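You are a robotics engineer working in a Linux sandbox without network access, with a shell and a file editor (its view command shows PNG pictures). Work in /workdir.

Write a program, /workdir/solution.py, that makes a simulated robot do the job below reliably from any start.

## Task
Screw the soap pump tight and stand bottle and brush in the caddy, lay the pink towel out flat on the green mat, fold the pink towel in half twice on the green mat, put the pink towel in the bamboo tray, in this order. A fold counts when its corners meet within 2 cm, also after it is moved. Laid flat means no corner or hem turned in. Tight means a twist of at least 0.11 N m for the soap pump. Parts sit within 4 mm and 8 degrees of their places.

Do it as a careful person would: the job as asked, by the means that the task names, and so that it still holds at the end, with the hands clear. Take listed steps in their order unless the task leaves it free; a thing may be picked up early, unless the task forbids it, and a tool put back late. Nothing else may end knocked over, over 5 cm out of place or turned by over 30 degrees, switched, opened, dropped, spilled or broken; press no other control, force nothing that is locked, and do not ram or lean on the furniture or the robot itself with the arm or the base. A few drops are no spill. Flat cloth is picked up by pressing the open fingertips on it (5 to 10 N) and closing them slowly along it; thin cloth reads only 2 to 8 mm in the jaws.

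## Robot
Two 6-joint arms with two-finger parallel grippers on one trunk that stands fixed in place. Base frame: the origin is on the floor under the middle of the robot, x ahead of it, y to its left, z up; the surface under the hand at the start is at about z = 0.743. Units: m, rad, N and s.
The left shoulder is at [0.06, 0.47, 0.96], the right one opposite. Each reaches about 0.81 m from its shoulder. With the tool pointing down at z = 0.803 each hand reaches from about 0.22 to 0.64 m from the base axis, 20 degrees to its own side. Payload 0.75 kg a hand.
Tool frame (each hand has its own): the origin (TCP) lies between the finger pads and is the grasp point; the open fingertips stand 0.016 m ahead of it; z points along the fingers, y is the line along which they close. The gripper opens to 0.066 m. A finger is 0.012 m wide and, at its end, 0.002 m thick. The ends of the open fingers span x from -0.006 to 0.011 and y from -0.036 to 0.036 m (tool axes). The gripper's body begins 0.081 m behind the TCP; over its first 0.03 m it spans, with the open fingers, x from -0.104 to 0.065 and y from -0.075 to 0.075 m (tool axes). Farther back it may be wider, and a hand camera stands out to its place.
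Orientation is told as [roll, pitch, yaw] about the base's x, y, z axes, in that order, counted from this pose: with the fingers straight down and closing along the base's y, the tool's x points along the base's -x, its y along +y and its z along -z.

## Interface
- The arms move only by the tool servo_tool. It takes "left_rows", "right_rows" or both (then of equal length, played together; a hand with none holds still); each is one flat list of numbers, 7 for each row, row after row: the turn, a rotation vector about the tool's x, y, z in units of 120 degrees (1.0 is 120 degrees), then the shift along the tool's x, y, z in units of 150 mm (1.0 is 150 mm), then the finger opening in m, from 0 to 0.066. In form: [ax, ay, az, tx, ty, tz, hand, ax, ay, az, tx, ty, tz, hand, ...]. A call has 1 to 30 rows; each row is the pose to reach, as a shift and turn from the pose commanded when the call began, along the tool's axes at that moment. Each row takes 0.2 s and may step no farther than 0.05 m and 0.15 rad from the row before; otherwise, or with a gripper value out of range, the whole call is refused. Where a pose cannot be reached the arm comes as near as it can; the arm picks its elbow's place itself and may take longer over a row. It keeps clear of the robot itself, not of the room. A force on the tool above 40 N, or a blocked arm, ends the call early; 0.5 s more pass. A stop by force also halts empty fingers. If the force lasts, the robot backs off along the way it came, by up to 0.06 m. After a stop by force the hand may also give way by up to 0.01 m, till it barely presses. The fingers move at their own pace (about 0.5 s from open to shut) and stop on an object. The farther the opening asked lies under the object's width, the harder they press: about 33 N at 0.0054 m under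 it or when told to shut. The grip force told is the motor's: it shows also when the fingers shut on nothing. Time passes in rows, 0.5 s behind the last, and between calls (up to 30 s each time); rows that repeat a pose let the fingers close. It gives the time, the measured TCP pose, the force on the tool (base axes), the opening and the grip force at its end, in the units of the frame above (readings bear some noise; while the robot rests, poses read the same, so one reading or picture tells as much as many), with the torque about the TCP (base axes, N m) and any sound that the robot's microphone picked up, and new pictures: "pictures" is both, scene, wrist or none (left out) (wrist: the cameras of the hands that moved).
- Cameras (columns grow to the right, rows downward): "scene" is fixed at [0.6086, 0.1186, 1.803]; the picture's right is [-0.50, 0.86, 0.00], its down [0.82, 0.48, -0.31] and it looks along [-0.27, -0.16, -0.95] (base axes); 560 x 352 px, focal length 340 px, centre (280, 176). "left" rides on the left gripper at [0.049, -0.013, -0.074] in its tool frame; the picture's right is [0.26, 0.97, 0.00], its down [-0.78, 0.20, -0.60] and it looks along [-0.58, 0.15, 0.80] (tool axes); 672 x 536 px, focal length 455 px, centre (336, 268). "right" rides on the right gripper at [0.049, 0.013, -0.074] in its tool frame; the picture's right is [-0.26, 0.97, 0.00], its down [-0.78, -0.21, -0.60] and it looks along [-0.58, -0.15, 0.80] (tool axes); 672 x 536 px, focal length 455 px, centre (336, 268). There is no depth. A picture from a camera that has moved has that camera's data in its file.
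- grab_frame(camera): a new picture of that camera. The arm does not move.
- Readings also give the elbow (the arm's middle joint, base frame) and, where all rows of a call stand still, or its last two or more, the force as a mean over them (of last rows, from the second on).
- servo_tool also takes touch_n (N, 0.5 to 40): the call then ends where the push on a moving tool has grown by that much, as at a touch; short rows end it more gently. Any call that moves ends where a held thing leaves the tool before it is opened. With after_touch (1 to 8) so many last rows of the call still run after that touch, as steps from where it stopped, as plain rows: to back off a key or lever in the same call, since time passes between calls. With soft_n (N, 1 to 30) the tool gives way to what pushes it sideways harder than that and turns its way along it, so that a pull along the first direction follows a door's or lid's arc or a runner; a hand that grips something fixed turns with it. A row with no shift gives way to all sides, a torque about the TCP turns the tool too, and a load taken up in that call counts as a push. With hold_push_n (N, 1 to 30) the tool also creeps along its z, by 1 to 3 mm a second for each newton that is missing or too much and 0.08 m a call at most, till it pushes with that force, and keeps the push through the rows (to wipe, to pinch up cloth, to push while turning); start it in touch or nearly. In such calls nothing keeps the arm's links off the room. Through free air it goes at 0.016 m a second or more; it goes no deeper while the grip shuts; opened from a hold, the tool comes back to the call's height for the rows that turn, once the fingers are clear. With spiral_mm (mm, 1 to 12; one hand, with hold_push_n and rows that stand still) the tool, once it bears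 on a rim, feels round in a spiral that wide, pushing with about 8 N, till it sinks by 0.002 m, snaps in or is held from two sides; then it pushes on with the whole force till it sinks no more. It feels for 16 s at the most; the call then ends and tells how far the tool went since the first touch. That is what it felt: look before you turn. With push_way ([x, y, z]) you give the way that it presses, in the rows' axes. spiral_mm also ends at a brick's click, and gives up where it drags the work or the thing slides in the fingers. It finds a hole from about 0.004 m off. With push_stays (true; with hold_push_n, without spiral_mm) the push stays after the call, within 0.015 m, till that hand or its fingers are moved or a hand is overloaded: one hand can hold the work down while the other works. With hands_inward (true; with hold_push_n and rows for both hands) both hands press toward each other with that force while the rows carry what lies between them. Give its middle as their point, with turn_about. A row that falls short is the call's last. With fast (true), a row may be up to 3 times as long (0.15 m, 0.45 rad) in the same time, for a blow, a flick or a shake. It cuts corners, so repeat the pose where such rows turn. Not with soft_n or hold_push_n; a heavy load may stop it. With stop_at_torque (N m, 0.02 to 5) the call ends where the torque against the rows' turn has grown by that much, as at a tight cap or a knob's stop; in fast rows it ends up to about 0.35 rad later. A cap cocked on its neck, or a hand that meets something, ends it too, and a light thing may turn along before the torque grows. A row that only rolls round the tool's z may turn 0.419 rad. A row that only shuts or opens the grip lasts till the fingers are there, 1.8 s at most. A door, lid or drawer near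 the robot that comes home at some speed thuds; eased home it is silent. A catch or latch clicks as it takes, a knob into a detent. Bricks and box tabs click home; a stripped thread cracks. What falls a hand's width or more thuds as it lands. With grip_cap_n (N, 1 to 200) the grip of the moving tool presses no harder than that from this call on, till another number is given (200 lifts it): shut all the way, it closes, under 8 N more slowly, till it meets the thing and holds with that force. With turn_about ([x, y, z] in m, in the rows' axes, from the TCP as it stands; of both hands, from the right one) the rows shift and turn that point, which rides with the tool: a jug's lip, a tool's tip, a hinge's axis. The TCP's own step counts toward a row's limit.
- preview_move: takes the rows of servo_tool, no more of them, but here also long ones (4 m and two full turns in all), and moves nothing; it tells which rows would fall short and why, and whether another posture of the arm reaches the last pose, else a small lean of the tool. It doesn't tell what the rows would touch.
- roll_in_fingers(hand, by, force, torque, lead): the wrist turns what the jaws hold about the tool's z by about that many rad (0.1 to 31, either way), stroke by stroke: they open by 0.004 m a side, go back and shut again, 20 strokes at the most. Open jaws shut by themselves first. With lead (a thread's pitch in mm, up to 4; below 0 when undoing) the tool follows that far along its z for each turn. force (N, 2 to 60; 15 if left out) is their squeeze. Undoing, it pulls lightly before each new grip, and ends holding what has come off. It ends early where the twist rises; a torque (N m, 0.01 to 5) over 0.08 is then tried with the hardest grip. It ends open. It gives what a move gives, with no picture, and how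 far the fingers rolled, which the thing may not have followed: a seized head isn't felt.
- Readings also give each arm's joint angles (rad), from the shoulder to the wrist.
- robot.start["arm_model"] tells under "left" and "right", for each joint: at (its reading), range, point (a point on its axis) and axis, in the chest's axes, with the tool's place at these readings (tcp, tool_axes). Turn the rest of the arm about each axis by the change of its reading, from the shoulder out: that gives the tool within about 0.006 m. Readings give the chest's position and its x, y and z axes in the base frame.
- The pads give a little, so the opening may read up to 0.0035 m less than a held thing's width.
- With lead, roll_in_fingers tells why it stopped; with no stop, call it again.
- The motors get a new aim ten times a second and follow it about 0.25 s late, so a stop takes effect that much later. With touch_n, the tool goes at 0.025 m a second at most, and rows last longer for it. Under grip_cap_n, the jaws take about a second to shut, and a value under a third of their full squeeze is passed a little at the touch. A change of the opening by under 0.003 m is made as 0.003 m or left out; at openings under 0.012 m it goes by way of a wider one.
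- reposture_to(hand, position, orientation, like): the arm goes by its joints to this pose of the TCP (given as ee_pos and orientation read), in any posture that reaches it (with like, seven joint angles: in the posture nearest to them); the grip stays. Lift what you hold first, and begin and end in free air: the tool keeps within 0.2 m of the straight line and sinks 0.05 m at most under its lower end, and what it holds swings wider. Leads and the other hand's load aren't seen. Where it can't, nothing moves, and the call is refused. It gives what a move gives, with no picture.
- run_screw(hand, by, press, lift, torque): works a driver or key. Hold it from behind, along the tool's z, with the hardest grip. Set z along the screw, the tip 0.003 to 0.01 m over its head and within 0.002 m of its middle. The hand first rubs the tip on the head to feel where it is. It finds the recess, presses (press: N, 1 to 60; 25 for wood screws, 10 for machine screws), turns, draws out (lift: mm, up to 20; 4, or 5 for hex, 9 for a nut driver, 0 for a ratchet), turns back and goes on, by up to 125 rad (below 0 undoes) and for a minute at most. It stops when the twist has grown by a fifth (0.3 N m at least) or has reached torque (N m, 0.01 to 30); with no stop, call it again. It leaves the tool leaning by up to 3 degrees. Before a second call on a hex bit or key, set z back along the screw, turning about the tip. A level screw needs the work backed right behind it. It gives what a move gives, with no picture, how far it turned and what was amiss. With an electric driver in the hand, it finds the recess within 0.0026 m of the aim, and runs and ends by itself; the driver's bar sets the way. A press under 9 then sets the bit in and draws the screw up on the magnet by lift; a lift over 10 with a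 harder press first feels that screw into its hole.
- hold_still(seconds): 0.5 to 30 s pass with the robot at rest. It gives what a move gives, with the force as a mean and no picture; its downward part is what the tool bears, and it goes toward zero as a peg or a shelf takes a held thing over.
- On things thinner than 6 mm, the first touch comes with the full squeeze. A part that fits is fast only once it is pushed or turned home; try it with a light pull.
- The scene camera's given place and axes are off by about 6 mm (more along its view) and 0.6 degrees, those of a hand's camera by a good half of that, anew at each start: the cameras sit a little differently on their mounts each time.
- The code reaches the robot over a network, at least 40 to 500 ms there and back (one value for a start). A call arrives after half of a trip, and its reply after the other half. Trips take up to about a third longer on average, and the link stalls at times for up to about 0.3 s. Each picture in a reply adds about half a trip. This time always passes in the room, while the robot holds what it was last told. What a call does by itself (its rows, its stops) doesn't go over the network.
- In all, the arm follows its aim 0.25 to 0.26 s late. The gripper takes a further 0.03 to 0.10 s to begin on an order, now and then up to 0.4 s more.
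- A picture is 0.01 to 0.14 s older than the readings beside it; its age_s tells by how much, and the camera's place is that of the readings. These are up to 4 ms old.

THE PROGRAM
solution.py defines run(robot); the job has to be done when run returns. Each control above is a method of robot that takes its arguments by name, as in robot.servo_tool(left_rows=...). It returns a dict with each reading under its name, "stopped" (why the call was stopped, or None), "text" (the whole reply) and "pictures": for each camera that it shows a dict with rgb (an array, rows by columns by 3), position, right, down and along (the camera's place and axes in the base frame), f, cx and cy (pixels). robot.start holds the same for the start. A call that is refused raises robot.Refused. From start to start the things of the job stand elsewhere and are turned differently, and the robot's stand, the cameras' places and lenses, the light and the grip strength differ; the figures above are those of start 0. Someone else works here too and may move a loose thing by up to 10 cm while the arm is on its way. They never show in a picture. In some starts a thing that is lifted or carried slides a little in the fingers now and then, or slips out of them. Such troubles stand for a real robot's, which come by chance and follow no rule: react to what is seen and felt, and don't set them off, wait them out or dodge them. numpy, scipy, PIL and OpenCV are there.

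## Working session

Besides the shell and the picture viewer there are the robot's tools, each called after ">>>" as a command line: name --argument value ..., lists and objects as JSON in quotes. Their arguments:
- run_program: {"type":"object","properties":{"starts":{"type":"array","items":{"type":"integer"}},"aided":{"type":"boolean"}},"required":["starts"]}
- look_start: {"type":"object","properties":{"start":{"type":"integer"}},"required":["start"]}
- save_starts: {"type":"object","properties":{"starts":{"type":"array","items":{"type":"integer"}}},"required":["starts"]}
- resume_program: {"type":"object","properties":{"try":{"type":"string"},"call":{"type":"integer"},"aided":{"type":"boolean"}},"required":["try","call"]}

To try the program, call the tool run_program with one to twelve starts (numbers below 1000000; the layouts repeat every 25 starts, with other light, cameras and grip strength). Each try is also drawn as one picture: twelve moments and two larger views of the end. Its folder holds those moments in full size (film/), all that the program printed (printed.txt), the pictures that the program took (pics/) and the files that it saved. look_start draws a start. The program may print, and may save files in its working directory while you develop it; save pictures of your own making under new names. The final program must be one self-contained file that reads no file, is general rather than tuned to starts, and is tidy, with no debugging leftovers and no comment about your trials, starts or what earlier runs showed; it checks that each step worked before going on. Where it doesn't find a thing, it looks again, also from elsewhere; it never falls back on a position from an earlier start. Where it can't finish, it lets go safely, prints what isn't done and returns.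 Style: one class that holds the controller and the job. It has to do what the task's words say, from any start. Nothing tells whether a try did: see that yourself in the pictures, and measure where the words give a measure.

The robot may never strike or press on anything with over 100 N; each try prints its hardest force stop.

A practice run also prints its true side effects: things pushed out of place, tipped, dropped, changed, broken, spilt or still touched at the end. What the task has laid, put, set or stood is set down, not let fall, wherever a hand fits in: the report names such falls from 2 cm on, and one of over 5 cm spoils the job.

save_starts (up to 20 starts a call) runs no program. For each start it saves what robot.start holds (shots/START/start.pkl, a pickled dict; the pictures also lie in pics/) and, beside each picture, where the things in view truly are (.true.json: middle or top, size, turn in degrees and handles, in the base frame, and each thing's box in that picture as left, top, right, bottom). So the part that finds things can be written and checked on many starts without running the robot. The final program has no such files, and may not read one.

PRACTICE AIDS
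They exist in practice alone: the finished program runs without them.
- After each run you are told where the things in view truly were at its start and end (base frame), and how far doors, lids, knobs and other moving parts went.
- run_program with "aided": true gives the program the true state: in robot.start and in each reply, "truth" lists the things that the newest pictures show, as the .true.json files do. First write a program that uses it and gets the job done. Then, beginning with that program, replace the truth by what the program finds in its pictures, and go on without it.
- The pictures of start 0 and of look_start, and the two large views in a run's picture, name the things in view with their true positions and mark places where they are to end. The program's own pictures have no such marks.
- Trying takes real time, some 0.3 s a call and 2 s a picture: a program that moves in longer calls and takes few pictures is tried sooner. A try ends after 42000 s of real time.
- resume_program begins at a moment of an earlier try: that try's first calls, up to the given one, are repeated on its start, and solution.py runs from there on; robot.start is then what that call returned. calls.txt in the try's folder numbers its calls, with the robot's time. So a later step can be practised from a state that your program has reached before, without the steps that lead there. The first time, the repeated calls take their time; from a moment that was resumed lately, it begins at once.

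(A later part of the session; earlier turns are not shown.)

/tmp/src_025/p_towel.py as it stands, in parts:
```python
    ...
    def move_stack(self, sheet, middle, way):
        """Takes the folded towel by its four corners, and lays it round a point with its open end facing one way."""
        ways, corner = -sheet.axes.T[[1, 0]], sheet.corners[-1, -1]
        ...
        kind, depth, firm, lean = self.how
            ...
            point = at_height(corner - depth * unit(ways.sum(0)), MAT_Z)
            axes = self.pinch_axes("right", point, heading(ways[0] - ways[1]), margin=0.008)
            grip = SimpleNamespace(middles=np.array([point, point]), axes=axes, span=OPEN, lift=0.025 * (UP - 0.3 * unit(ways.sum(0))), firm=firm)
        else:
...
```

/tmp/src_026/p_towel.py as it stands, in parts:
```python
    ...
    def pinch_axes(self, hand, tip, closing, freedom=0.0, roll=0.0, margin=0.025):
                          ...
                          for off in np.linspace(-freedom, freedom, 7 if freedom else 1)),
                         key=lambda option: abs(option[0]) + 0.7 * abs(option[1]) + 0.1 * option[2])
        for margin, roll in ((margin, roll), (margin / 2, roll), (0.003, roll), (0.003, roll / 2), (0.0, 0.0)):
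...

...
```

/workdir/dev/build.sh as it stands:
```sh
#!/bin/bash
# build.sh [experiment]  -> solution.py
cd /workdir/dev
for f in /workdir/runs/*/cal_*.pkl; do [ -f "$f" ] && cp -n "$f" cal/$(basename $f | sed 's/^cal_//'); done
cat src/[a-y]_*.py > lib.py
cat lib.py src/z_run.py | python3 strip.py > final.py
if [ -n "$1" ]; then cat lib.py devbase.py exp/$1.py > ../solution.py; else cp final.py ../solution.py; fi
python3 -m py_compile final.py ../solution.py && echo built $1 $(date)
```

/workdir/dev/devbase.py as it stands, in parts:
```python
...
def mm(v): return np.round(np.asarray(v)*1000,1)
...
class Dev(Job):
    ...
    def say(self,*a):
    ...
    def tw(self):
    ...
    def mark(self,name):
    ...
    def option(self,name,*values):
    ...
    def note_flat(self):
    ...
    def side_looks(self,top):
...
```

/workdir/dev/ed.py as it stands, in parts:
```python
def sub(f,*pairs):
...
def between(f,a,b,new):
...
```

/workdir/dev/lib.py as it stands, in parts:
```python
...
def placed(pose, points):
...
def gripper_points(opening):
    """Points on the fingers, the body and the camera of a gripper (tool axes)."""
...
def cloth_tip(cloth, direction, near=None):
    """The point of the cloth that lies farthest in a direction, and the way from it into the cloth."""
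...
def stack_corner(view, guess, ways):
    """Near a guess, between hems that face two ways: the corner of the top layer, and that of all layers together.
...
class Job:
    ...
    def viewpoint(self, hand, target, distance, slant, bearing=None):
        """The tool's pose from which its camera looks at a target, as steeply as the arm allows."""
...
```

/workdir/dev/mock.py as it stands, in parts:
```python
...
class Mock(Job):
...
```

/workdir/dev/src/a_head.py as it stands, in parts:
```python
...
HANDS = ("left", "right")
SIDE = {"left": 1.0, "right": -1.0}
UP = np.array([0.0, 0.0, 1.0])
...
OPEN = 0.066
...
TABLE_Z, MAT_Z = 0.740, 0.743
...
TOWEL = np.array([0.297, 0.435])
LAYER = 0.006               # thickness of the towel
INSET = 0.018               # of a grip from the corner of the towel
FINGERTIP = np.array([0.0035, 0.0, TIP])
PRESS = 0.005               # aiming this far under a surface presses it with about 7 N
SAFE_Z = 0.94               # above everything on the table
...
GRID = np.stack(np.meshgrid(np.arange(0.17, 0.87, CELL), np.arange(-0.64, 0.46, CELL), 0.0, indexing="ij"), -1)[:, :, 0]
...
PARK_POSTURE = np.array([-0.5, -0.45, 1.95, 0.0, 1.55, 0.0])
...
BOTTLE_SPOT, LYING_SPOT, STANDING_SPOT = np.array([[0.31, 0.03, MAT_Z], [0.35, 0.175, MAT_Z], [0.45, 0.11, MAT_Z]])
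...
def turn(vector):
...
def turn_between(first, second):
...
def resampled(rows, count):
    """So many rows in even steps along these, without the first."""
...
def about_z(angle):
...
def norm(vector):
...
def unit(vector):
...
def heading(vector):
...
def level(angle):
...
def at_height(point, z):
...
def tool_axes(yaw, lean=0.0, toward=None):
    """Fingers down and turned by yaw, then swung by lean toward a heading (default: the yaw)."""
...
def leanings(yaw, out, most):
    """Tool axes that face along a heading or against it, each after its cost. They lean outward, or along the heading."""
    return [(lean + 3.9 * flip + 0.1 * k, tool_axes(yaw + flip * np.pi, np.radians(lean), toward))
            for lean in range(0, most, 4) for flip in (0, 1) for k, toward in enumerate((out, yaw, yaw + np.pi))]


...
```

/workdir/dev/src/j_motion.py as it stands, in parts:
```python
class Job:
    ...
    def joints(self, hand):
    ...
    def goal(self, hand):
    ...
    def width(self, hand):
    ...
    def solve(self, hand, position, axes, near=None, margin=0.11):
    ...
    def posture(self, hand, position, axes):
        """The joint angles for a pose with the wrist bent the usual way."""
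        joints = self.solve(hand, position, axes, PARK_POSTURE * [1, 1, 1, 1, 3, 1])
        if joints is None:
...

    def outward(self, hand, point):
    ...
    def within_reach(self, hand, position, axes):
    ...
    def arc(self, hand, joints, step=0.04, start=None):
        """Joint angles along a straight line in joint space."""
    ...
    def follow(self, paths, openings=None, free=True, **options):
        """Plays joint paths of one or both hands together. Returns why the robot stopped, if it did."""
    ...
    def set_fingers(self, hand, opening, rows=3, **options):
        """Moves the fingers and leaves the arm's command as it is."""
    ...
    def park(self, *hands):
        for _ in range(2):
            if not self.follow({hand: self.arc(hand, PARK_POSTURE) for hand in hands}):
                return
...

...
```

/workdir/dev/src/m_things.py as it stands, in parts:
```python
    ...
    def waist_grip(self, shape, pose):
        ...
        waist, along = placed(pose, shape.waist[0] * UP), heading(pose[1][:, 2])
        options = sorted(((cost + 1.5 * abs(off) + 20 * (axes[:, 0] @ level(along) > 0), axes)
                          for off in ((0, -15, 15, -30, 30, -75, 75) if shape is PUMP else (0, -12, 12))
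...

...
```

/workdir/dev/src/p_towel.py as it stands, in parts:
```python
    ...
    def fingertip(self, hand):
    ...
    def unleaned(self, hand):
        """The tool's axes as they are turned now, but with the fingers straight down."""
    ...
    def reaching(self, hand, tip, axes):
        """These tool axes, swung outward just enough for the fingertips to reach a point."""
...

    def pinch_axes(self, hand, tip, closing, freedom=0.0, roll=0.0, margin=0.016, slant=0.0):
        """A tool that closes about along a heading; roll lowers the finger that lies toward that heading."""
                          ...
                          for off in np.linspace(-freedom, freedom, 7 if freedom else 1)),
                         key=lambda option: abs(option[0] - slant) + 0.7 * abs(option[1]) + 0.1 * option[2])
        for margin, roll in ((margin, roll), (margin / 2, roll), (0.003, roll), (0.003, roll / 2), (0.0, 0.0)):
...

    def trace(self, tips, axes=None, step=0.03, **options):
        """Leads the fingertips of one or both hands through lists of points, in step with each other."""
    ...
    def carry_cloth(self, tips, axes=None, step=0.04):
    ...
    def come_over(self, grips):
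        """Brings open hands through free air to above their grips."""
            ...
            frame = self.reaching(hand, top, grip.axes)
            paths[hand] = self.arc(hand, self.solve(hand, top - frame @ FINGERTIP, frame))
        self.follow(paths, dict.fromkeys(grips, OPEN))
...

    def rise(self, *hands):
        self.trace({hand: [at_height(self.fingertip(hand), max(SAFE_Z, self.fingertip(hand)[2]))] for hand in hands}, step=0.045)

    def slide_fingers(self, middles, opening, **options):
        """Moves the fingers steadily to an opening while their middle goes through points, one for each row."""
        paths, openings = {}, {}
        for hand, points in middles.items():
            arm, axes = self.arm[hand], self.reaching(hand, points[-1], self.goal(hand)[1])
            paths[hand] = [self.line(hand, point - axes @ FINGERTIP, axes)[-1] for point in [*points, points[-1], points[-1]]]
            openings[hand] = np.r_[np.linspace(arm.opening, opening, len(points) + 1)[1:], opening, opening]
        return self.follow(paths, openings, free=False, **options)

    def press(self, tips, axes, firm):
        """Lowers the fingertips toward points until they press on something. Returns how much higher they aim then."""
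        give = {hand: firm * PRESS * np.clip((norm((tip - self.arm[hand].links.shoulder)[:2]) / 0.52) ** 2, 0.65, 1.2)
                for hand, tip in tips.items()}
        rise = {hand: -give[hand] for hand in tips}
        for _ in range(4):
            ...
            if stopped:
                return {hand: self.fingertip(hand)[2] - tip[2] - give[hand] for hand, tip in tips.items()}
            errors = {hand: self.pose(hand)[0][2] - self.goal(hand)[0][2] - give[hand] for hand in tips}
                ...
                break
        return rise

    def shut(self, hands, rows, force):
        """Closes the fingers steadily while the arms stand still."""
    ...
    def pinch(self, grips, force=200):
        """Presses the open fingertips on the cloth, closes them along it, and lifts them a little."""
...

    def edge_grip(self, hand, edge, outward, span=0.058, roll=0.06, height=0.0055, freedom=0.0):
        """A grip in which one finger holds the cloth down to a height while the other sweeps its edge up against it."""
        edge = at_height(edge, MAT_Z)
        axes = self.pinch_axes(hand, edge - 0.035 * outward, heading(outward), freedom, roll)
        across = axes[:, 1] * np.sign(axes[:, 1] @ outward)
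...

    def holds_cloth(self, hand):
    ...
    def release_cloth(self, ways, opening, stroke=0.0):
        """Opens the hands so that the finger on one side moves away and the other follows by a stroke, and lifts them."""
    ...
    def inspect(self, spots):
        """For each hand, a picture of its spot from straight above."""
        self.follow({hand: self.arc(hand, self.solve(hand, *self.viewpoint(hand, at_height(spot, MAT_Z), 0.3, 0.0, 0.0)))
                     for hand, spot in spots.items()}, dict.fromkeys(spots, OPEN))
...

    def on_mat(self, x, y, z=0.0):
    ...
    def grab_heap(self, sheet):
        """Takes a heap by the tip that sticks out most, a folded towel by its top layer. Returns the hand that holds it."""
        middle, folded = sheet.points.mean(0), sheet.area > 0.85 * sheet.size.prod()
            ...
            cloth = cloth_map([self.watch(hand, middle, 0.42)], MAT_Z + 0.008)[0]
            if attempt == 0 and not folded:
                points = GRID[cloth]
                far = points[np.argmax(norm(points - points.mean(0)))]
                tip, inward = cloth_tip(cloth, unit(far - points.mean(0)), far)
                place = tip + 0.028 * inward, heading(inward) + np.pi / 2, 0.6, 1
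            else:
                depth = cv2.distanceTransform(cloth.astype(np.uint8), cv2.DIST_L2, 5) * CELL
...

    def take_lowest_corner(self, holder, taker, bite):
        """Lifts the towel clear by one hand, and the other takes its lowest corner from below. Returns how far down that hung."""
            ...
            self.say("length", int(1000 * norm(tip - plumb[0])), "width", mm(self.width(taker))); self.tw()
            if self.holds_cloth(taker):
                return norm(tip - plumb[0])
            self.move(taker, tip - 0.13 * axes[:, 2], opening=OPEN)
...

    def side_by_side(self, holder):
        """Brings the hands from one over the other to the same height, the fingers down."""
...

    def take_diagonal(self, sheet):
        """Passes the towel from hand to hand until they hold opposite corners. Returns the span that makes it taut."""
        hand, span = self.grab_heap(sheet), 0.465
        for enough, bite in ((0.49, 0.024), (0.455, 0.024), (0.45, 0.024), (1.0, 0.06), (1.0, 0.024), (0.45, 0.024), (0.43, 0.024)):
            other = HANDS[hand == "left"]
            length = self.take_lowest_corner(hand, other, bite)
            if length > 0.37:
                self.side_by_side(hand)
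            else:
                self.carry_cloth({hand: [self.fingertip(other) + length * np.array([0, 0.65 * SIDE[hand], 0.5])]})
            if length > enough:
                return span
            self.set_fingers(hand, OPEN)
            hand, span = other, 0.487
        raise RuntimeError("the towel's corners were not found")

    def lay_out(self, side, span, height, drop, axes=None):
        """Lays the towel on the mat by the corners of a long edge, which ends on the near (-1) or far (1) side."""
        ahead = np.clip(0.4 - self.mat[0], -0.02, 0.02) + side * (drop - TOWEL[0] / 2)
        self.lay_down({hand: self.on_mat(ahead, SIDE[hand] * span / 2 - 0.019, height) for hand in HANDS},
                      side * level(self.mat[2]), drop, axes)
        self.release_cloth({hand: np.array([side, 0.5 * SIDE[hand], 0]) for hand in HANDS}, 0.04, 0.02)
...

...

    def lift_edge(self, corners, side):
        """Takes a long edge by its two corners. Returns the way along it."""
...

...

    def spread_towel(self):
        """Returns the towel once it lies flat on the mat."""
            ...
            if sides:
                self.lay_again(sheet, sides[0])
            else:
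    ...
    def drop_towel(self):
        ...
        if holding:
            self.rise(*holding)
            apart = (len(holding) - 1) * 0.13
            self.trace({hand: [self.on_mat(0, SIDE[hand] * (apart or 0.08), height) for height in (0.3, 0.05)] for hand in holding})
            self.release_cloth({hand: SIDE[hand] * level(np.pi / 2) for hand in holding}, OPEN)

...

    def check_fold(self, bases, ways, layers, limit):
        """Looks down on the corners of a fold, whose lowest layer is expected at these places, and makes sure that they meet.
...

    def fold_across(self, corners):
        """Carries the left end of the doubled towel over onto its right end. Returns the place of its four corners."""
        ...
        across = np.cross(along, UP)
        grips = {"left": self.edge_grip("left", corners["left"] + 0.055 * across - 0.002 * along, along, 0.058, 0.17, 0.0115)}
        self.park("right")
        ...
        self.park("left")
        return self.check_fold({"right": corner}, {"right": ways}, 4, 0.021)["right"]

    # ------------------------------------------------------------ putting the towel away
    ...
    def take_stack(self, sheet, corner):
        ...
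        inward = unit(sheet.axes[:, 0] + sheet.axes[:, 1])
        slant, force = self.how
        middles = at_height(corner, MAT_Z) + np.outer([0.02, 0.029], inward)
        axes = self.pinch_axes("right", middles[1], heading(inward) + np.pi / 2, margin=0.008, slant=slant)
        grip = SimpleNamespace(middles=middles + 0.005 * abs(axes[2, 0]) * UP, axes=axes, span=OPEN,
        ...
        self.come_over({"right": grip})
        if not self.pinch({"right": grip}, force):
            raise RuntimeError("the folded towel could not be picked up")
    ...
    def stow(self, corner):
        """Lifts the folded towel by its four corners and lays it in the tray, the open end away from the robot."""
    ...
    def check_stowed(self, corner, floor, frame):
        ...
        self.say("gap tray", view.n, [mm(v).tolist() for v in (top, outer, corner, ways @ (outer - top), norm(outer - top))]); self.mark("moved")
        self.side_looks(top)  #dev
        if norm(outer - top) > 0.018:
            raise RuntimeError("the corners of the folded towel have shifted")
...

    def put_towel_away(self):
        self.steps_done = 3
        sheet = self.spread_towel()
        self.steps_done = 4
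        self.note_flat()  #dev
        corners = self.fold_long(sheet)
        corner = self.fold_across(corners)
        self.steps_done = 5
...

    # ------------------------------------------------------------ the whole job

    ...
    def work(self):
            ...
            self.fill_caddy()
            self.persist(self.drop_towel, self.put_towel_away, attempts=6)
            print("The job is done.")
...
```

```bash
cd /workdir/dev; cat > /tmp/e3.py <<'EOF'
import sys; sys.path.insert(0,'/workdir/dev')
from ed import *
sub('/workdir/dev/src/a_head.py',("lean + 3.9 * flip + 0.1 * k","lean + 20 * flip + 0.1 * k"))
sub('/workdir/dev/src/m_things.py',(" + 20 * (axes[:, 0] @ level(along) > 0), axes)",", axes)"))
sub('/workdir/dev/src/j_motion.py',("PARK_POSTURE * [1, 1, 1, 1, 3, 1])","PARK_POSTURE)"))
EOF
python3 /tmp/e3.py; ./build.sh all1; cat > /tmp/r1.py <<'EOF'
import sys; sys.path.insert(0,'/workdir/dev')
from mock import *
j=Mock(); j.loud=False
for holder,taker in (('right','left'),):
    side=SIDE[holder]; below=np.array([.38,.1*side,.99])
    qv=j.solve(taker,*j.viewpoint(taker,below,.38,1.5,1.65*side),PARK_POSTURE); print('view',qv)
    for z in (.93,1.0,1.1,1.2):
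      for aside in (0,-.5,.4):
        tip=at_height(below,z); axes=tool_axes(j.outward(taker,tip)+aside*side,np.pi/2); p=tip-.03*UP-.16*axes[:,2]
        a=j.solve(taker,p,axes,qv); b=j.solve(taker,p,axes,PARK_POSTURE); print(z,aside,a,'same' if a is not None and np.allclose(a,b) else b)
axes=tool_axes(j.outward('right',BOTTLE_SPOT)+.35,np.radians(85)); print(j.solve('right',at_height(BOTTLE_SPOT,.94)-.08*axes[:,2],axes,PARK_POSTURE))
EOF
python3 /tmp/r1.py; cat /tmp/t3.py
```

```text
built all1 Fri Jan 1 05:54:54 UTC 2027
view [ 0.334  0.21   1.725  0.929  1.273 -1.786]
0.93 0 [ 1.059  0.54   2.302  0.    -1.271 -0.   ] same
0.93 -0.5 [ 1.531  0.659  1.964  1.036 -1.288 -0.44 ] same
0.93 0.4 [ 0.649  0.615  2.079  2.28   1.268 -2.807] [ 0.649  0.615  2.079 -0.861 -1.268  0.334]
1.0 0 [ 1.059  0.294  2.324  0.    -1.047 -0.   ] same
1.0 -0.5 [ 1.531  0.466  1.984  1.087 -1.203 -0.6  ] same
1.0 0.4 [ 0.649  0.408  2.099  2.225  1.15  -2.652] [ 0.649  0.408  2.099 -0.917 -1.15   0.489]
1.1 0 [ 1.059  0.006  2.249  0.    -0.684 -0.   ] same
1.1 -0.5 [ 1.531  0.243  1.917  1.208 -1.083 -0.89 ] [ 1.531  0.243  1.917 -1.933  1.083  2.251]
1.1 0.4 [ 0.649  0.166  2.031  2.08   0.978 -2.356] [ 0.649  0.166  2.031 -1.062 -0.978  0.786]
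1.2 0 [ 1.059 -0.165  2.06   0.    -0.324 -0.   ] same
1.2 -0.5 [ 1.531  0.106  1.742  1.386 -0.998 -1.239] [ 1.531  0.106  1.742 -1.755  0.998  1.902]
1.2 0.4 [ 0.649  0.018  1.854  1.846  0.852 -1.975] same
[ 0.796  0.347  2.255 -0.771 -1.072  0.368]
import sys; sys.path.insert(0,'/workdir/dev')
from mock import *
Mock.resync=lambda s,h:None
Mock.side_looks=lambda s,top:s.watch('right',top,.22,.95,1.5)
def mask(x,y,sx,sy,yaw=0):
    L=(GRID-[x,y,0])@about_z(yaw); return (abs(L[...,0])<sx/2)&(abs(L[...,1])<sy/2)
for k,mat in enumerate([(.38,-.005,0),(.43,.045,0),(.43,-.005,0),(.38,.045,0)]*3):
    j=Mock(mat); j.loud=k==int(sys.argv[1]); j.scene=None
    j.things={FILLED.name:(j.on_mat(-.08,.315,0.0),about_z(k))}
    j.notice=lambda *a,**k:True; j.things['tray']=(j.on_mat(-.01,-.39,-.003),np.eye(3))
    xc=mat[0]+np.clip(.4-mat[0],-.022,.022); yc=mat[1]-.01; yaw=[0,.1,-.1][k//4]
    lib.stack_corner=lambda v,g,w:(g-.004*w[0]-.002*w[1],g+.005*w[0])
    try:
        corners=j.fold_long(sheet_of(mask(xc,yc,.297,.435,yaw))); j.say('--- fold2')
        heap=mask(xc-.08,.045,.155,.22,yaw); base=mask(xc-.08,.045,.155,.22,yaw); lib.cloth_map=lambda v,z:(heap,~heap)
        c=j.fold_across(corners); j.say('--- stow')
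        j.how=(-.28,10); chk=j.check_stowed
        def check(c,fl,fr):
            heap[:]=mask(*fl[:2],.22,.16); chk(c,fl,fr)
        j.check_stowed=check; j.stow(c)
        print(k,round(j.t),'maxstep',[round(np.abs(np.diff(j.trail[h],axis=0)).max(),2) for h in HANDS])
    except RuntimeError as e:
        import traceback; print(k,e,[f.name for f in traceback.extract_tb(e.__traceback__)])
```

```bash
cd /workdir; cat /tmp/p4.py; python3 /tmp/p1.py 027 | cut -c1-230; grep -h "TRAY" runs/027_*/printed.txt | cut -c1-150
```

```text
import sys,re,glob,ast; sys.path.insert(0,'/workdir/dev'); sys.path.insert(0,'/tmp')
from pk import *
from g1 import f
ims=[]
for r in sorted(glob.glob('/workdir/runs/027_*')):
    L=[l for l in open(r+'/log.txt') if 'gap tray' in l or '] order' in l]
    vs=pickle.load(open(r+'/views.pkl','rb'))
    for l in L:
        if 'order' in l: order=ast.literal_eval(l.split('order')[1]); continue
        n=int(l.split('gap tray')[1].split()[0]); top,outer=[np.array(a)/1000 for a in ast.literal_eval(l[l.index('[['):])[:2]]
        k=next(i for i in range(n+1,n+5) if vs[i]['name']=='right'); v=SimpleNamespace(**vs[k]); v.rgb=cv2.imread(r+'/v/%03d_right.png'%k)[...,::-1].copy()
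        C=np.array([t for t in vs[n+1]['truth'] if t['name']=='pink towel'][0]['own_corners'])[order]
        st=np.arange(-.06,.03,.0005); P=at_height(outer,.749)+st[:,None,None]*level(0)+st[:,None]*level(-np.pi/2)
        px=project(v,P); m=sample(pink_mask(v).astype(np.float32),px)>.5; Q=P[m&(st[:,None]>-.04)]-outer
        s=''
        for kk in(2,3,4):
            b=Q[np.argsort(Q@[1,-kk,0])[-5:]].mean(0); s+=' k%d %s'%(kk,f(b[:2]*1000))
        print(r[-3:],'true-outer',f((C-outer)*1000*[1,1,0]+C*[0,0,1000]-[0,0,749]),s)
        im=np.clip(sample(v.rgb.astype(np.float32),px)*1.3,0,255).astype(np.uint8); im[~m]//=2; im=cv2.resize(im,None,fx=2,fy=2)
        for c,col in zip(C,[(0,0,255),(0,200,200),(255,255,0),(255,255,255)]): cv2.circle(im,(int((-(c-outer)[1]+.06)*4000),int(((c-outer)[0]+.06)*4000)),3,col,-1)
        cv2.putText(im,r[-3:],(5,20),0,.7,(255,255,0),2); ims.append(im)
tile(ims,4,1)
213  | befo w0.0 15 P[2.4] | shut w8.2 [21,25,39,40] | lift w8.2 [22,25,39,39] | hang w7.6 [22,24,35,40] | over w6.7 [17,23,32,41] | move w0.0 4
215  | befo w0.0 17 P[2.2] | shut w7.7 [12,20,22,36] | lift w7.7 [11,20,22,36] | hang w7.4 [10,16,20,35] | over w5.6 [11,18,23,44] | move w0.0 24
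216  | befo w0.0 23 P[2.] | shut w7.0 [19,11,13,38] | lift w7.0 [19,11,13,39] | hang w7.0 [18,10,13,228] | over w5.2 [18,62,288,218] | move w0.0 297
216  | befo w0.0 12 P[4.6] | shut w8.0 [15,20,27,29] | lift w8.0 [15,19,27,29] | hang w7.6 [13,18,25,27] | over w7.0 [13,14,17,27] | move w0.0 17
217  | befo w0.0 6 P[1.5] | shut w37.0 [23,21,26,33] | lift w8.6 [23,23,32,39] | hang w7.9 [24,22,34,40] | over w4.3 [20,21,39,46] | move w0.0 18
218  | befo w0.0 19 P[0.9] | shut w9.0 [14,13,25,39] | lift w7.3 [13,13,25,39] | hang w7.0 [13,13,25,42] | over w6.7 [18,14,26,43] | move w0.0 18
220  | befo w0.0 13 P[0.] | shut w8.8 [30,35,36,40] | lift w8.8 [29,34,36,39] | hang w8.8 [28,35,37,40] | over w8.0 [27,34,30,40] | move w0.0 20
221  | befo w0.0 15 P[-0.2] | shut w7.1 [8,17,23,33] | lift w7.1 [7,17,24,33] | hang w7.0 [6,16,23,35] | over w6.3 [176,12,17,34] | move w0.0 187
222  | befo w0.0 8 P[1.9] | shut w10.2 [19,11,29,28] | lift w9.9 [18,12,30,27] | hang w9.9 [18,13,30,28] | over w8.8 [20,15,29,31] | move w0.0 12
223  | befo w0.0 16 P[3.] | shut w6.2 [20,19,24,28] | lift w6.2 [19,20,23,27] | hang w6.2 [18,20,24,29] | over w5.0 [10,19,29,37] | move w0.0 12
[836.3 r5198] TRAY 4.5 [[0, 0, 0], [-1, -1, 5], [2, 0, 14], [1, 3, 21]]
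[554.9 r2910] TRAY 23.7 [[0, 0, 0], [14, 9, 11], [21, 11, 14], [6, 16, 30]]
[597.3 r2926] TRAY 296.7 [[0, 0, 0], [-19, 63, 9], [-89, 283, -18], [-101, 201, -18]]
[936.8 r5632] TRAY 17.1 [[0, 0, 0], [9, 3, 2], [17, -2, 4], [11, 2, 17]]
[567.6 r2998] TRAY 18.4 [[0, 0, 0], [-7, 3, 7], [-5, 8, 19], [-9, 16, 29]]
[578.8 r3225] TRAY 18.4 [[0, 0, 0], [1, 13, 2], [10, 10, 5], [7, 17, 15]]
[949.5 r5745] TRAY 20.0 [[0, 0, 0], [-3, -14, 6], [-2, -12, 12], [-16, -12, 19]]
[600.8 r3069] TRAY 187.1 [[0, 0, 0], [172, -51, -2], [180, -51, 7], [169, -49, 17]]
[841.2 r4918] TRAY 12.0 [[0, 0, 0], [-6, 7, 8], [-5, 2, 18], [-6, -5, 19]]
[618.7 r3111] TRAY 12.2 [[0, 0, 0], [-5, -8, 15], [2, 2, 26], [-6, 1, 31]]
```

```bash
cd /workdir/dev; cat /tmp/p2.py; python3 /tmp/p2.py 027 | cut -c1-220 | head -60; grep -n "unfold\|0.0115\|.0115" exp/tw9.py | head
```

```text
import sys; sys.path.insert(0,'/tmp')
from g1 import *
for r in sorted(glob.glob('/workdir/runs/%s_*'%sys.argv[1])):
    M=marks(r); order=None
    for i,m in enumerate(M):
        if m[0]=='order': order=ast.literal_eval(m[2]); n=0; laid=M[i-1][2]
        if m[0]=='gap' and not m[2].startswith('tray'):
            n+=1
            if n>2: continue
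            h=m[2].split()[0]; top,outer,base,seen,known,gap=ast.literal_eval(m[2][m[2].index('['):]); C=M[i+1][2][order]
            t,b=(2,3) if h=='left' else (1,0)
            print(r[-3:],laid[-2:],h[0],'true top-base',f((C[t]-C[b])[:2]),'seen',f(seen),'known',f(known),'gap',gap,'top err',f((top-C[t])[:2]),'base err',f((base-C[b])[:2]))
213 -1 l true top-base [-5,-18] seen [0,19] known [-8,14] gap 20.3 top err [-1,-1] base err [1,-5]
213 -1 r true top-base [11,-4] seen [10,1] known [-2,1] gap 10.2 top err [-2,-1] base err [11,-7]
215 -1 l true top-base [-5,-6] seen [0,8] known [-3,9] gap 8.9 top err [-2,-1] base err [-4,3]
215 -1 r true top-base [-1,-6] seen [2,1] known [-6,2] gap 6.4 top err [-2,0] base err [3,-8]
215  1 l true top-base [-15,-16] seen [1,16] known [-10,15] gap 18.9 top err [-4,0] base err [-9,-1]
215  1 r true top-base [-10,11] seen [1,11] known [-3,12] gap 11.6 top err [-2,0] base err [-9,0]
216 -1 l true top-base [17,-3] seen [16,6] known [9,5] gap 16.9 top err [1,4] base err [9,6]
216 -1 r true top-base [12,-1] seen [12,2] known [6,2] gap 12.0 top err [5,2] base err [11,-1]
216 -1 l true top-base [0,-10] seen [1,13] known [-2,11] gap 12.9 top err [0,1] base err [2,2]
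216 -1 r true top-base [-2,-5] seen [1,1] known [-4,-3] gap 5.2 top err [5,2] base err [7,1]
217 -1 l true top-base [3,-8] seen [4,12] known [-2,12] gap 12.2 top err [4,-2] base err [8,2]
217 -1 r true top-base [5,4] seen [3,4] known [-3,10] gap 5.2 top err [0,-2] base err [8,-8]
218  1 l true top-base [-16,-11] seen [0,12] known [-8,9] gap 14.6 top err [-5,-2] base err [-13,-4]
218  1 r true top-base [8,-5] seen [7,0] known [7,-2] gap 7.4 top err [-3,-1] base err [-2,-4]
220  1 l true top-base [-21,-17] seen [0,13] known [-16,16] gap 20.4 top err [0,1] base err [-5,0]
220  1 r true top-base [11,-5] seen [10,0] known [11,-3] gap 10.5 top err [4,1] base err [4,-1]
220 -1 l true top-base [-2,-9] seen [2,11] known [0,10] gap 10.6 top err [0,0] base err [-3,1]
220 -1 r true top-base [-1,5] seen [0,4] known [-5,5] gap 6.7 top err [5,0] base err [9,0]
221 -1 l true top-base [1,-3] seen [0,3] known [-2,3] gap 3.3 top err [0,2] base err [3,2]
221 -1 r true top-base [-9,3] seen [0,0] known [-6,1] gap 6.3 top err [1,0] base err [-2,2]
222 -1 l true top-base [-1,-7] seen [1,7] known [-7,8] gap 9.3 top err [-5,2] base err [1,2]
222 -1 r true top-base [-6,7] seen [1,10] known [-5,10] gap 10.9 top err [-3,4] base err [-4,1]
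222  1 l true top-base [2,-6] seen [4,7] known [9,10] gap 7.6 top err [-4,2] base err [-11,5]
222  1 r true top-base [0,7] seen [1,6] known [7,3] gap 6.3 top err [-4,1] base err [-11,5]
223 -1 l true top-base [0,-7] seen [1,11] known [-6,13] gap 12.4 top err [2,-2] base err [8,4]
223 -1 r true top-base [2,0] seen [0,1] known [-1,7] gap 1.5 top err [4,1] base err [7,-6]
224 -1 l true top-base [-7,-12] seen [0,11] known [0,8] gap 11.1 top err [2,-1] base err [-4,-6]
224 -1 r true top-base [4,-13] seen [3,0] known [-8,-5] gap 8.9 top err [-8,2] base err [4,-6]
224 -1 l true top-base [0,-15] seen [0,15] known [0,13] gap 15.4 top err [2,-2] base err [2,-4]
224 -1 r true top-base [24,-10] seen [38,0] known [28,-5] gap 38.8 top err [8,-2] base err [4,-7]
```

```bash
cd /workdir/dev; cat > /tmp/e4.py <<'EOF'
import sys; sys.path.insert(0,'/workdir/dev')
from ed import *
f='/workdir/dev/src/p_towel.py'
sub(f,("self.arc(hand, self.solve(hand, top - frame @ FINGERTIP, frame))","self.arc(hand, self.posture(hand, top - frame @ FINGERTIP, frame))"),
("self.arc(hand, self.solve(hand, *self.viewpoint(","self.arc(hand, self.posture(hand, *self.viewpoint("),
('''        self.trace({hand: [at_height(self.fingertip(hand), max(SAFE_Z, self.fingertip(hand)[2]))] for hand in hands}, step=0.045)
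''','''        self.trace({hand: [at_height(self.fingertip(hand), max(SAFE_Z, self.fingertip(hand)[2]))] for hand in hands},
                   {hand: [self.goal(hand)[1]] for hand in hands}, 0.045)

    def turn_down(self, tips):
        """Brings hands that may hold the towel to points, the fingers down, by the shortest way of the joints."""
        ends = {}
        for hand, tip in tips.items():
            axes = self.reaching(hand, tip, self.unleaned(hand))
            ends[hand] = self.posture(hand, tip - axes @ FINGERTIP, axes)
        count = max(len(self.arc(hand, end)) for hand, end in ends.items())
        return self.follow({hand: resampled(np.array([self.arm[hand].goal, end]), count) for hand, end in ends.items()})
'''),
('''        """Lowers the fingertips toward points until they press on something. Returns how much higher they aim then."""
        give = {hand: firm * PRESS''','''        """Lowers the fingertips toward points until they press on something.

        Returns how much higher they have to aim to keep a share of that pressure."""
        give = {hand: PRESS'''),
("- tip[2] - give[hand] for hand, tip in tips.items()}","- tip[2] - firm * give[hand] for hand, tip in tips.items()}"),
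("                break\n        return rise\n","                break\n        return {hand: rise[hand] + (1 - firm) * give[hand] for hand in tips}\n"),
("            if self.holds_cloth(taker):\n                return norm","            if self.width(taker) > 0.001:\n                return norm"),
('''            if attempt == 0 and not folded:
                points = GRID[cloth]
                far = points[np.argmax(norm(points - points.mean(0)))]
                tip, inward = cloth_tip(cloth, unit(far - points.mean(0)), far)
                place = tip + 0.028 * inward, heading(inward) + np.pi / 2, 0.6, 1
''','''            if attempt == 0 and folded:
                tip, inward = cloth_tip(cloth, level(np.radians(-45 if middle[1] < self.mat[1] - 0.28 else -135)))
                place = tip + 0.042 * inward, heading(inward) + np.pi / 2, 0.6, min(TOWEL.prod() / sheet.area, 4)
            elif attempt == 0:
                points = GRID[cloth]
                far = points[np.argmax(norm(points - points.mean(0)))]
                tip, inward = cloth_tip(cloth, unit(far - points.mean(0)), far)
                place = tip + 0.028 * inward, heading(inward) + np.pi / 2, 0.6, 1
'''),
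("a folded towel by its top layer. Returns","a folded towel by its open corner. Returns"),
)
between(f,"    def side_by_side(","    def lay_out(",'''    def take_diagonal(self, sheet):
        """Passes the towel from hand to hand until they hold opposite corners. Returns the span that makes it taut."""
        holder, span = self.grab_heap(sheet), 0.465
        for enough, bite in ((0.49, 0.024), (0.455, 0.024), (0.45, 0.024), (1.0, 0.06), (1.0, 0.024), (0.45, 0.024), (0.43, 0.024)):
            taker, side = HANDS[holder == "left"], SIDE[holder]
            length = self.take_lowest_corner(holder, taker, bite)
            if length > 0.37:
                self.carry_cloth({holder: [self.fingertip(holder) + [0, 0.04 * side, -0.09]]})
            else:
                self.carry_cloth({holder: [self.fingertip(taker) + length * np.array([0, 0.65 * side, 0.5])]})
                self.set_fingers(holder, OPEN)
            stopped = self.turn_down({hand: np.array([0.36, 0.15 * SIDE[hand], 1.1]) for hand in HANDS})
            if stopped or not self.holds_cloth(taker):
                raise RuntimeError("the towel slipped from the fingers")
            if length > enough and self.holds_cloth(holder):
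                return span
            self.set_fingers(holder, OPEN)
            holder, span = taker, 0.487
        raise RuntimeError("the towel's corners were not found")

''')
between(f,"    def lift_edge(","    def spread_towel(",'''    def lift_edge(self, corners, side, layer=1):
        """Takes a long edge of the first or second layer by its two corners. Returns the way along it."""
        along = unit(corners["left"] - corners["right"])
        outward = side * np.cross(along, UP)
        grips = {hand: self.edge_grip(hand, corners[hand] - SIDE[hand] * INSET * along, outward, layer=layer) for hand in HANDS}
        self.come_over(grips)
        if not self.pinch(grips):
            self.trace({hand: [grip.middles[-1] + 0.008 * UP] for hand, grip in grips.items()})
            self.release_cloth(dict.fromkeys(HANDS, outward), 0.04, 0.03)
            raise RuntimeError("the towel's corners could not be picked up")
        self.tw()
        return along

    def lay_again(self, corners, side, layer=1):
        """Lifts the towel by the two free corners of a long edge, so that whatever is turned in falls open."""
        along = self.lift_edge(corners, side, layer)
        span = min(norm(self.fingertip("left") - self.fingertip("right")) + 0.02, TOWEL[1] + 0.008 - 2 * INSET)
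        swing = about_z(self.mat[2] + np.pi / 2 - heading(along))
        self.lay_out(side, span, 0.012, 0.255, {hand: swing @ self.unleaned(hand) for hand in HANDS})

''')
sub(f,("self.lay_again(sheet, sides[0])","self.lay_again({hand: sheet.corners[sides[0], SIDE[hand]] for hand in HANDS}, sides[0])"),
("span=0.058, roll=0.06, height=0.0055, freedom=0.0):","span=0.058, roll=0.06, layer=1, freedom=0.0):"),
("holds the cloth down to a height while the other sweeps its edge up against it","rests on a layer of the cloth while the other sweeps its edge up against it"),
("        edge = at_height(edge, MAT_Z)\n","        edge, height = at_height(edge, MAT_Z), layer * LAYER - 0.0005\n"),
("along, 0.058, 0.17, 0.0115)}","along, roll=0.17, layer=2)}"),
('''            self.rise(*holding)
            apart = (len(holding) - 1) * 0.13
            self.trace({hand: [self.on_mat(0, SIDE[hand] * (apart or 0.08), height) for height in (0.3, 0.05)] for hand in holding})
''','''            spots = {hand: self.on_mat(0, SIDE[hand] * (0.03 + 0.05 * len(holding))) for hand in holding}
            self.rise(*holding)
            self.turn_down({hand: spot + 0.3 * UP for hand, spot in spots.items()})
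            self.trace({hand: [spot + 0.05 * UP] for hand, spot in spots.items()})
'''))
between(f,"    def check_fold(","    def fold_across(",'''    def inspect_fold(self, bases, ways, layers):
        """Looks down on the corners of a fold, whose lowest layer is expected at these places.

        Returns for each the corner of the top layer, that of all layers together, and their gap both ways."""
        corners = {}
        for hand, view in self.inspect(bases).items():
            base = at_height(bases[hand], MAT_Z + 0.75 * layers * LAYER)
            top, outer = stack_corner(view, base - 0.005 * ways[hand].sum(0), ways[hand])
            seen, known = ways[hand] @ (outer - top), ways[hand] @ (base - top)
            gap = np.where(seen > layers * LAYER / 2, seen, np.minimum(known, seen))
            self.say("gap", hand, view.n, [mm(v).tolist() for v in (top, outer, base, seen, known, norm(gap))]); self.mark("check")
            corners[hand] = SimpleNamespace(top=top, outer=outer, gap=gap)
        return corners

    def fold_long(self, sheet):
        """Carries the far corners over onto the near ones, which are drawn along a little. Returns how they meet."""
        first = self.lift_edge({hand: sheet.corners[1, SIDE[hand]] for hand in HANDS}, 1)
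        along = unit(sheet.corners[-1, 1] - sheet.corners[-1, -1])
        across, paths = np.cross(along, UP), {}
        middle = (sheet.corners[-1, 1] + sheet.corners[-1, -1]) / 2 + (0.011 if self.laid_by > 0 else 0.002) * across
        for hand in HANDS:
            start = self.fingertip(hand)
            end = middle + SIDE[hand] * (0.216 - INSET) * along + (0.0415 + 0.003 * SIDE[hand]) * across
            paths[hand] = [at_height(start + share * (end - start), MAT_Z + height)
                           for share, height in ((0.3, 0.085), (0.55, 0.095), (0.8, 0.06), (0.95, 0.028), (1, 0.018))]
        swing = about_z(heading(along) - heading(first))
        self.carry_cloth(paths, {hand: [swing @ self.unleaned(hand)] * 5 for hand in HANDS}, 0.02)
        self.release_cloth(dict.fromkeys(HANDS, -across), 0.05)
        return self.inspect_fold({hand: middle + SIDE[hand] * TOWEL[1] / 2 * along for hand in HANDS},
                                 {hand: np.array([-across, SIDE[hand] * along]) for hand in HANDS}, 2)

    def spread_and_fold(self):
        """Lays the towel flat and folds it once, and opens it again until the corners meet well. Returns their places."""
        for _ in range(4):
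            self.steps_done = 3
            sheet = self.spread_towel()
            self.steps_done = 4
            self.note_flat()  #dev
            corners = self.fold_long(sheet)
            if all(abs(corner.gap[0]) < 0.013 and norm(corner.gap) < 0.018 for corner in corners.values()):
                return {hand: corner.outer for hand, corner in corners.items()}
            self.say("REOPEN")
            self.lay_again({hand: corner.top for hand, corner in corners.items()}, -1, layer=2)
        raise RuntimeError("the corners of the folded towel do not meet")

''')
sub(f,('''        return self.check_fold({"right": corner}, {"right": ways}, 4, 0.021)["right"]
''','''        corner = self.inspect_fold({"right": corner}, {"right": ways}, 4)["right"]
        if norm(corner.gap) > 0.019:
            raise RuntimeError(f"the corners of the folded towel lie {1000 * norm(corner.gap):.0f} mm apart")
        return corner.outer
'''),
("        slant, force = self.how\n",""),
("margin=0.008, slant=slant)","margin=0.008)"),
('self.pinch({"right": grip}, force)','self.pinch({"right": grip}, 10)'),
("margin=0.016, slant=0.0):","margin=0.016):"),("abs(option[0] - slant)","abs(option[0])"),
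("attempts=6)","attempts=10)"),
("        if norm(outer - top) > 0.018:","        if norm(outer - top) > 0.0165:"),
("self.side_looks(top)  #dev","self.side_looks(top, outer, floor, frame)  #dev"),
)
between(f,"    def put_towel_away(","    # ------------------------------------------------------------ the whole job",'''    def put_towel_away(self):
        corner = self.fold_across(self.spread_and_fold())
        self.steps_done = 5
        self.stow(corner)
        self.steps_done = 6

''')
EOF
python3 /tmp/e4.py; grep -n "height\b" src/p_towel.py | head; grep -n "0.0115\|\.056" exp/tw9.py exp/tw10.py /tmp/src_0*/p_towel.py | cut -c1-220
```

```text
69:            top = at_height(grip.middles[0], SAFE_Z)
78:        self.trace({hand: [at_height(self.fingertip(hand), max(SAFE_Z, self.fingertip(hand)[2]))] for hand in hands},
149:        axes = self.pinch_axes(hand, at_height(point, MAT_Z), closing, freedom)
150:        point = at_height(point, MAT_Z + layers * LAYER + 0.005 * abs(axes[2, 0]))
155:        edge, height = at_height(edge, MAT_Z), layer * LAYER - 0.0005
158:        inner = at_height(edge + 0.009 * unit(at_height(across, 0)) - span * across, MAT_Z + 0.005 * abs(axes[2, 0]))
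159:        middles = [inner + opening / 2 * across + max(height, -opening * across[2]) * UP for opening in np.linspace(span, 0, 11)]
168:        starts = {hand: at_height(end - (drop + 0.055) * way, MAT_Z + drop + 0.02) for hand, end in ends.items()}
169:        self.carry_cloth({hand: [at_height(self.fingertip(hand), start[2] + 0.03), start + 0.035 * UP, start]
178:        across = {hand: at_height(self.goal(hand)[1][:, 1], 0) for hand in ways}
exp/tw9.py:19:    if layers==2: j.how=[(.056,.055,.022,1.,(.045,.06)),(.046,.065,.022,1.,(.045,.06))][v//3%2]
/tmp/src_024/p_towel.py:425:        grips = {"left": self.edge_grip("left", corners["left"] + 0.05 * across - 0.002 * along, along, 0.058, 0.17, 0.0115)}
/tmp/src_024/p_towel.py:438:        end = at_height(corner - np.array([0.062, 0.056]) @ ways, MAT_Z + 0.03)
/tmp/src_025/p_towel.py:394:        inset, roll, height, stroke, low = self.option("fold2", (0.055, 0.17, 0.0115, 0.027, 0.028))
/tmp/src_026/p_towel.py:394:        grips = {"right": self.edge_grip("right", corners["right"] + 0.055 * across + 0.002 * along, -along, 0.058, 0.17, 0.0115)}
/tmp/src_027/p_towel.py:397:        grips = {"left": self.edge_grip("left", corners["left"] + 0.055 * across - 0.002 * along, along, 0.058, 0.17, 0.0115)}
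```

```bash
cd /workdir/dev; ./build.sh all1; cat > /tmp/r2.py <<'EOF'
import sys; sys.path.insert(0,'/workdir/dev')
from mock import *
j=Mock(); j.loud=False; cam=j.arm['right'].camera
for c in ([.47,-.47,.76],[.52,-.42,.76],[.52,-.47,.76]):
  for dist,slant in ((.22,.95),(.18,.95),(.15,.95),(.18,.8),(.15,1.1)):
    o=[]
    for bearing in (1.57,2.4,2.6,2.8,3.0,3.14,-2.9,-2.6):
        ahead,axes=tool_axes(bearing,slant)[:,2],tool_axes(bearing,slant-.62)
        axes=turn(turn_between(axes@cam.axes[:,2],ahead))@axes; p=np.array(c)-dist*ahead-axes@cam.position
        ok=j.within_reach('right',p,axes); low=placed((p,axes),gripper_points(OPEN))[:,2].min()
        o.append('%.1f:%s'%(bearing,np.round(j.posture('right',p,axes)[3:],1) if ok else '-'))
    print(c,dist,slant,'low %.3f'%low,*o)
EOF
python3 /tmp/r2.py
```

```text
built all1 Fri Jan 1 05:58:50 UTC 2027
[0.47, -0.47, 0.76] 0.22 0.95 low 0.811 1.6:[ 0.3  1.3 -2.2] 2.4:[ 0.1  1.6 -2.7] 2.6:[ 0.   1.7 -2.8] 2.8:- 3.0:- 3.1:- -2.9:[-0.2  1.7  2.9] -2.6:[-0.2  1.5  2.7]
[0.47, -0.47, 0.76] 0.18 0.95 low 0.788 1.6:[ 0.3  1.2 -2.1] 2.4:[ 0.1  1.5 -2.7] 2.6:[ 0.   1.5 -2.8] 2.8:- 3.0:- 3.1:- -2.9:[-0.2  1.5  2.9] -2.6:[-0.2  1.4  2.7]
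[0.47, -0.47, 0.76] 0.15 0.95 low 0.771 1.6:[ 0.3  1.1 -2.1] 2.4:[ 0.1  1.4 -2.7] 2.6:[ 0.   1.4 -2.8] 2.8:[-0.   1.4 -2.9] 3.0:- 3.1:- -2.9:- -2.6:[-0.2  1.3  2.8]
[0.47, -0.47, 0.76] 0.18 0.8 low 0.799 1.6:[ 0.2  1.1 -2. ] 2.4:[ 0.   1.3 -2.6] 2.6:[-0.   1.3 -2.8] 2.8:[-0.1  1.3 -2.9] 3.0:- 3.1:- -2.9:- -2.6:[-0.2  1.2  2.7]
[0.47, -0.47, 0.76] 0.15 1.1 low 0.763 1.6:[ 0.4  1.2 -2.2] 2.4:[ 0.1  1.6 -2.7] 2.6:[ 0.1  1.6 -2.8] 2.8:- 3.0:- 3.1:- -2.9:[-0.2  1.6  2.9] -2.6:[-0.3  1.5  2.7]
[0.52, -0.42, 0.76] 0.22 0.95 low 0.811 1.6:[ 0.3  1.3 -2. ] 2.4:- 2.6:- 2.8:- 3.0:- 3.1:- -2.9:- -2.6:-
[0.52, -0.42, 0.76] 0.18 0.95 low 0.788 1.6:[ 0.3  1.2 -2. ] 2.4:[ 0.1  1.7 -2.6] 2.6:- 2.8:- 3.0:- 3.1:- -2.9:- -2.6:[-0.2  1.6  2.8]
[0.52, -0.42, 0.76] 0.15 0.95 low 0.771 1.6:[ 0.3  1.2 -2. ] 2.4:[ 0.1  1.5 -2.5] 2.6:[ 0.1  1.6 -2.7] 2.8:[ 0.   1.6 -2.9] 3.0:- 3.1:- -2.9:- -2.6:[-0.2  1.5  2.8]
[0.52, -0.42, 0.76] 0.18 0.8 low 0.799 1.6:[ 0.2  1.2 -1.8] 2.4:[ 0.   1.5 -2.5] 2.6:[-0.   1.5 -2.7] 2.8:[-0.   1.5 -2.8] 3.0:- 3.1:- -2.9:- -2.6:[-0.2  1.4  2.8]
[0.52, -0.42, 0.76] 0.15 1.1 low 0.763 1.6:[ 0.5  1.2 -2.1] 2.4:[ 0.2  1.7 -2.6] 2.6:- 2.8:- 3.0:- 3.1:- -2.9:- -2.6:-
[0.52, -0.47, 0.76] 0.22 0.95 low 0.811 1.6:[ 0.3  1.4 -2.1] 2.4:- 2.6:- 2.8:- 3.0:- 3.1:- -2.9:- -2.6:-
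[0.52, -0.47, 0.76] 0.18 0.95 low 0.788 1.6:[ 0.3  1.3 -2.1] 2.4:[ 0.1  1.7 -2.6] 2.6:- 2.8:- 3.0:- 3.1:- -2.9:- -2.6:[-0.2  1.6  2.7]
[0.52, -0.47, 0.76] 0.15 0.95 low 0.771 1.6:[ 0.3  1.2 -2. ] 2.4:[ 0.1  1.6 -2.6] 2.6:[ 0.   1.6 -2.8] 2.8:[-0.   1.6 -2.9] 3.0:- 3.1:- -2.9:[-0.2  1.5  2.9] -2.6:[-0.2  1.4  2.7]
[0.52, -0.47, 0.76] 0.18 0.8 low 0.799 1.6:[ 0.1  1.2 -1.9] 2.4:[ 0.   1.5 -2.6] 2.6:[-0.   1.5 -2.8] 2.8:[-0.1  1.5 -2.9] 3.0:- 3.1:- -2.9:[-0.2  1.4  2.9] -2.6:[-0.2  1.3  2.7]
[0.52, -0.47, 0.76] 0.15 1.1 low 0.763 1.6:[ 0.4  1.3 -2.2] 2.4:- 2.6:- 2.8:- 3.0:- 3.1:- -2.9:- -2.6:[-0.3  1.7  2.7]
```

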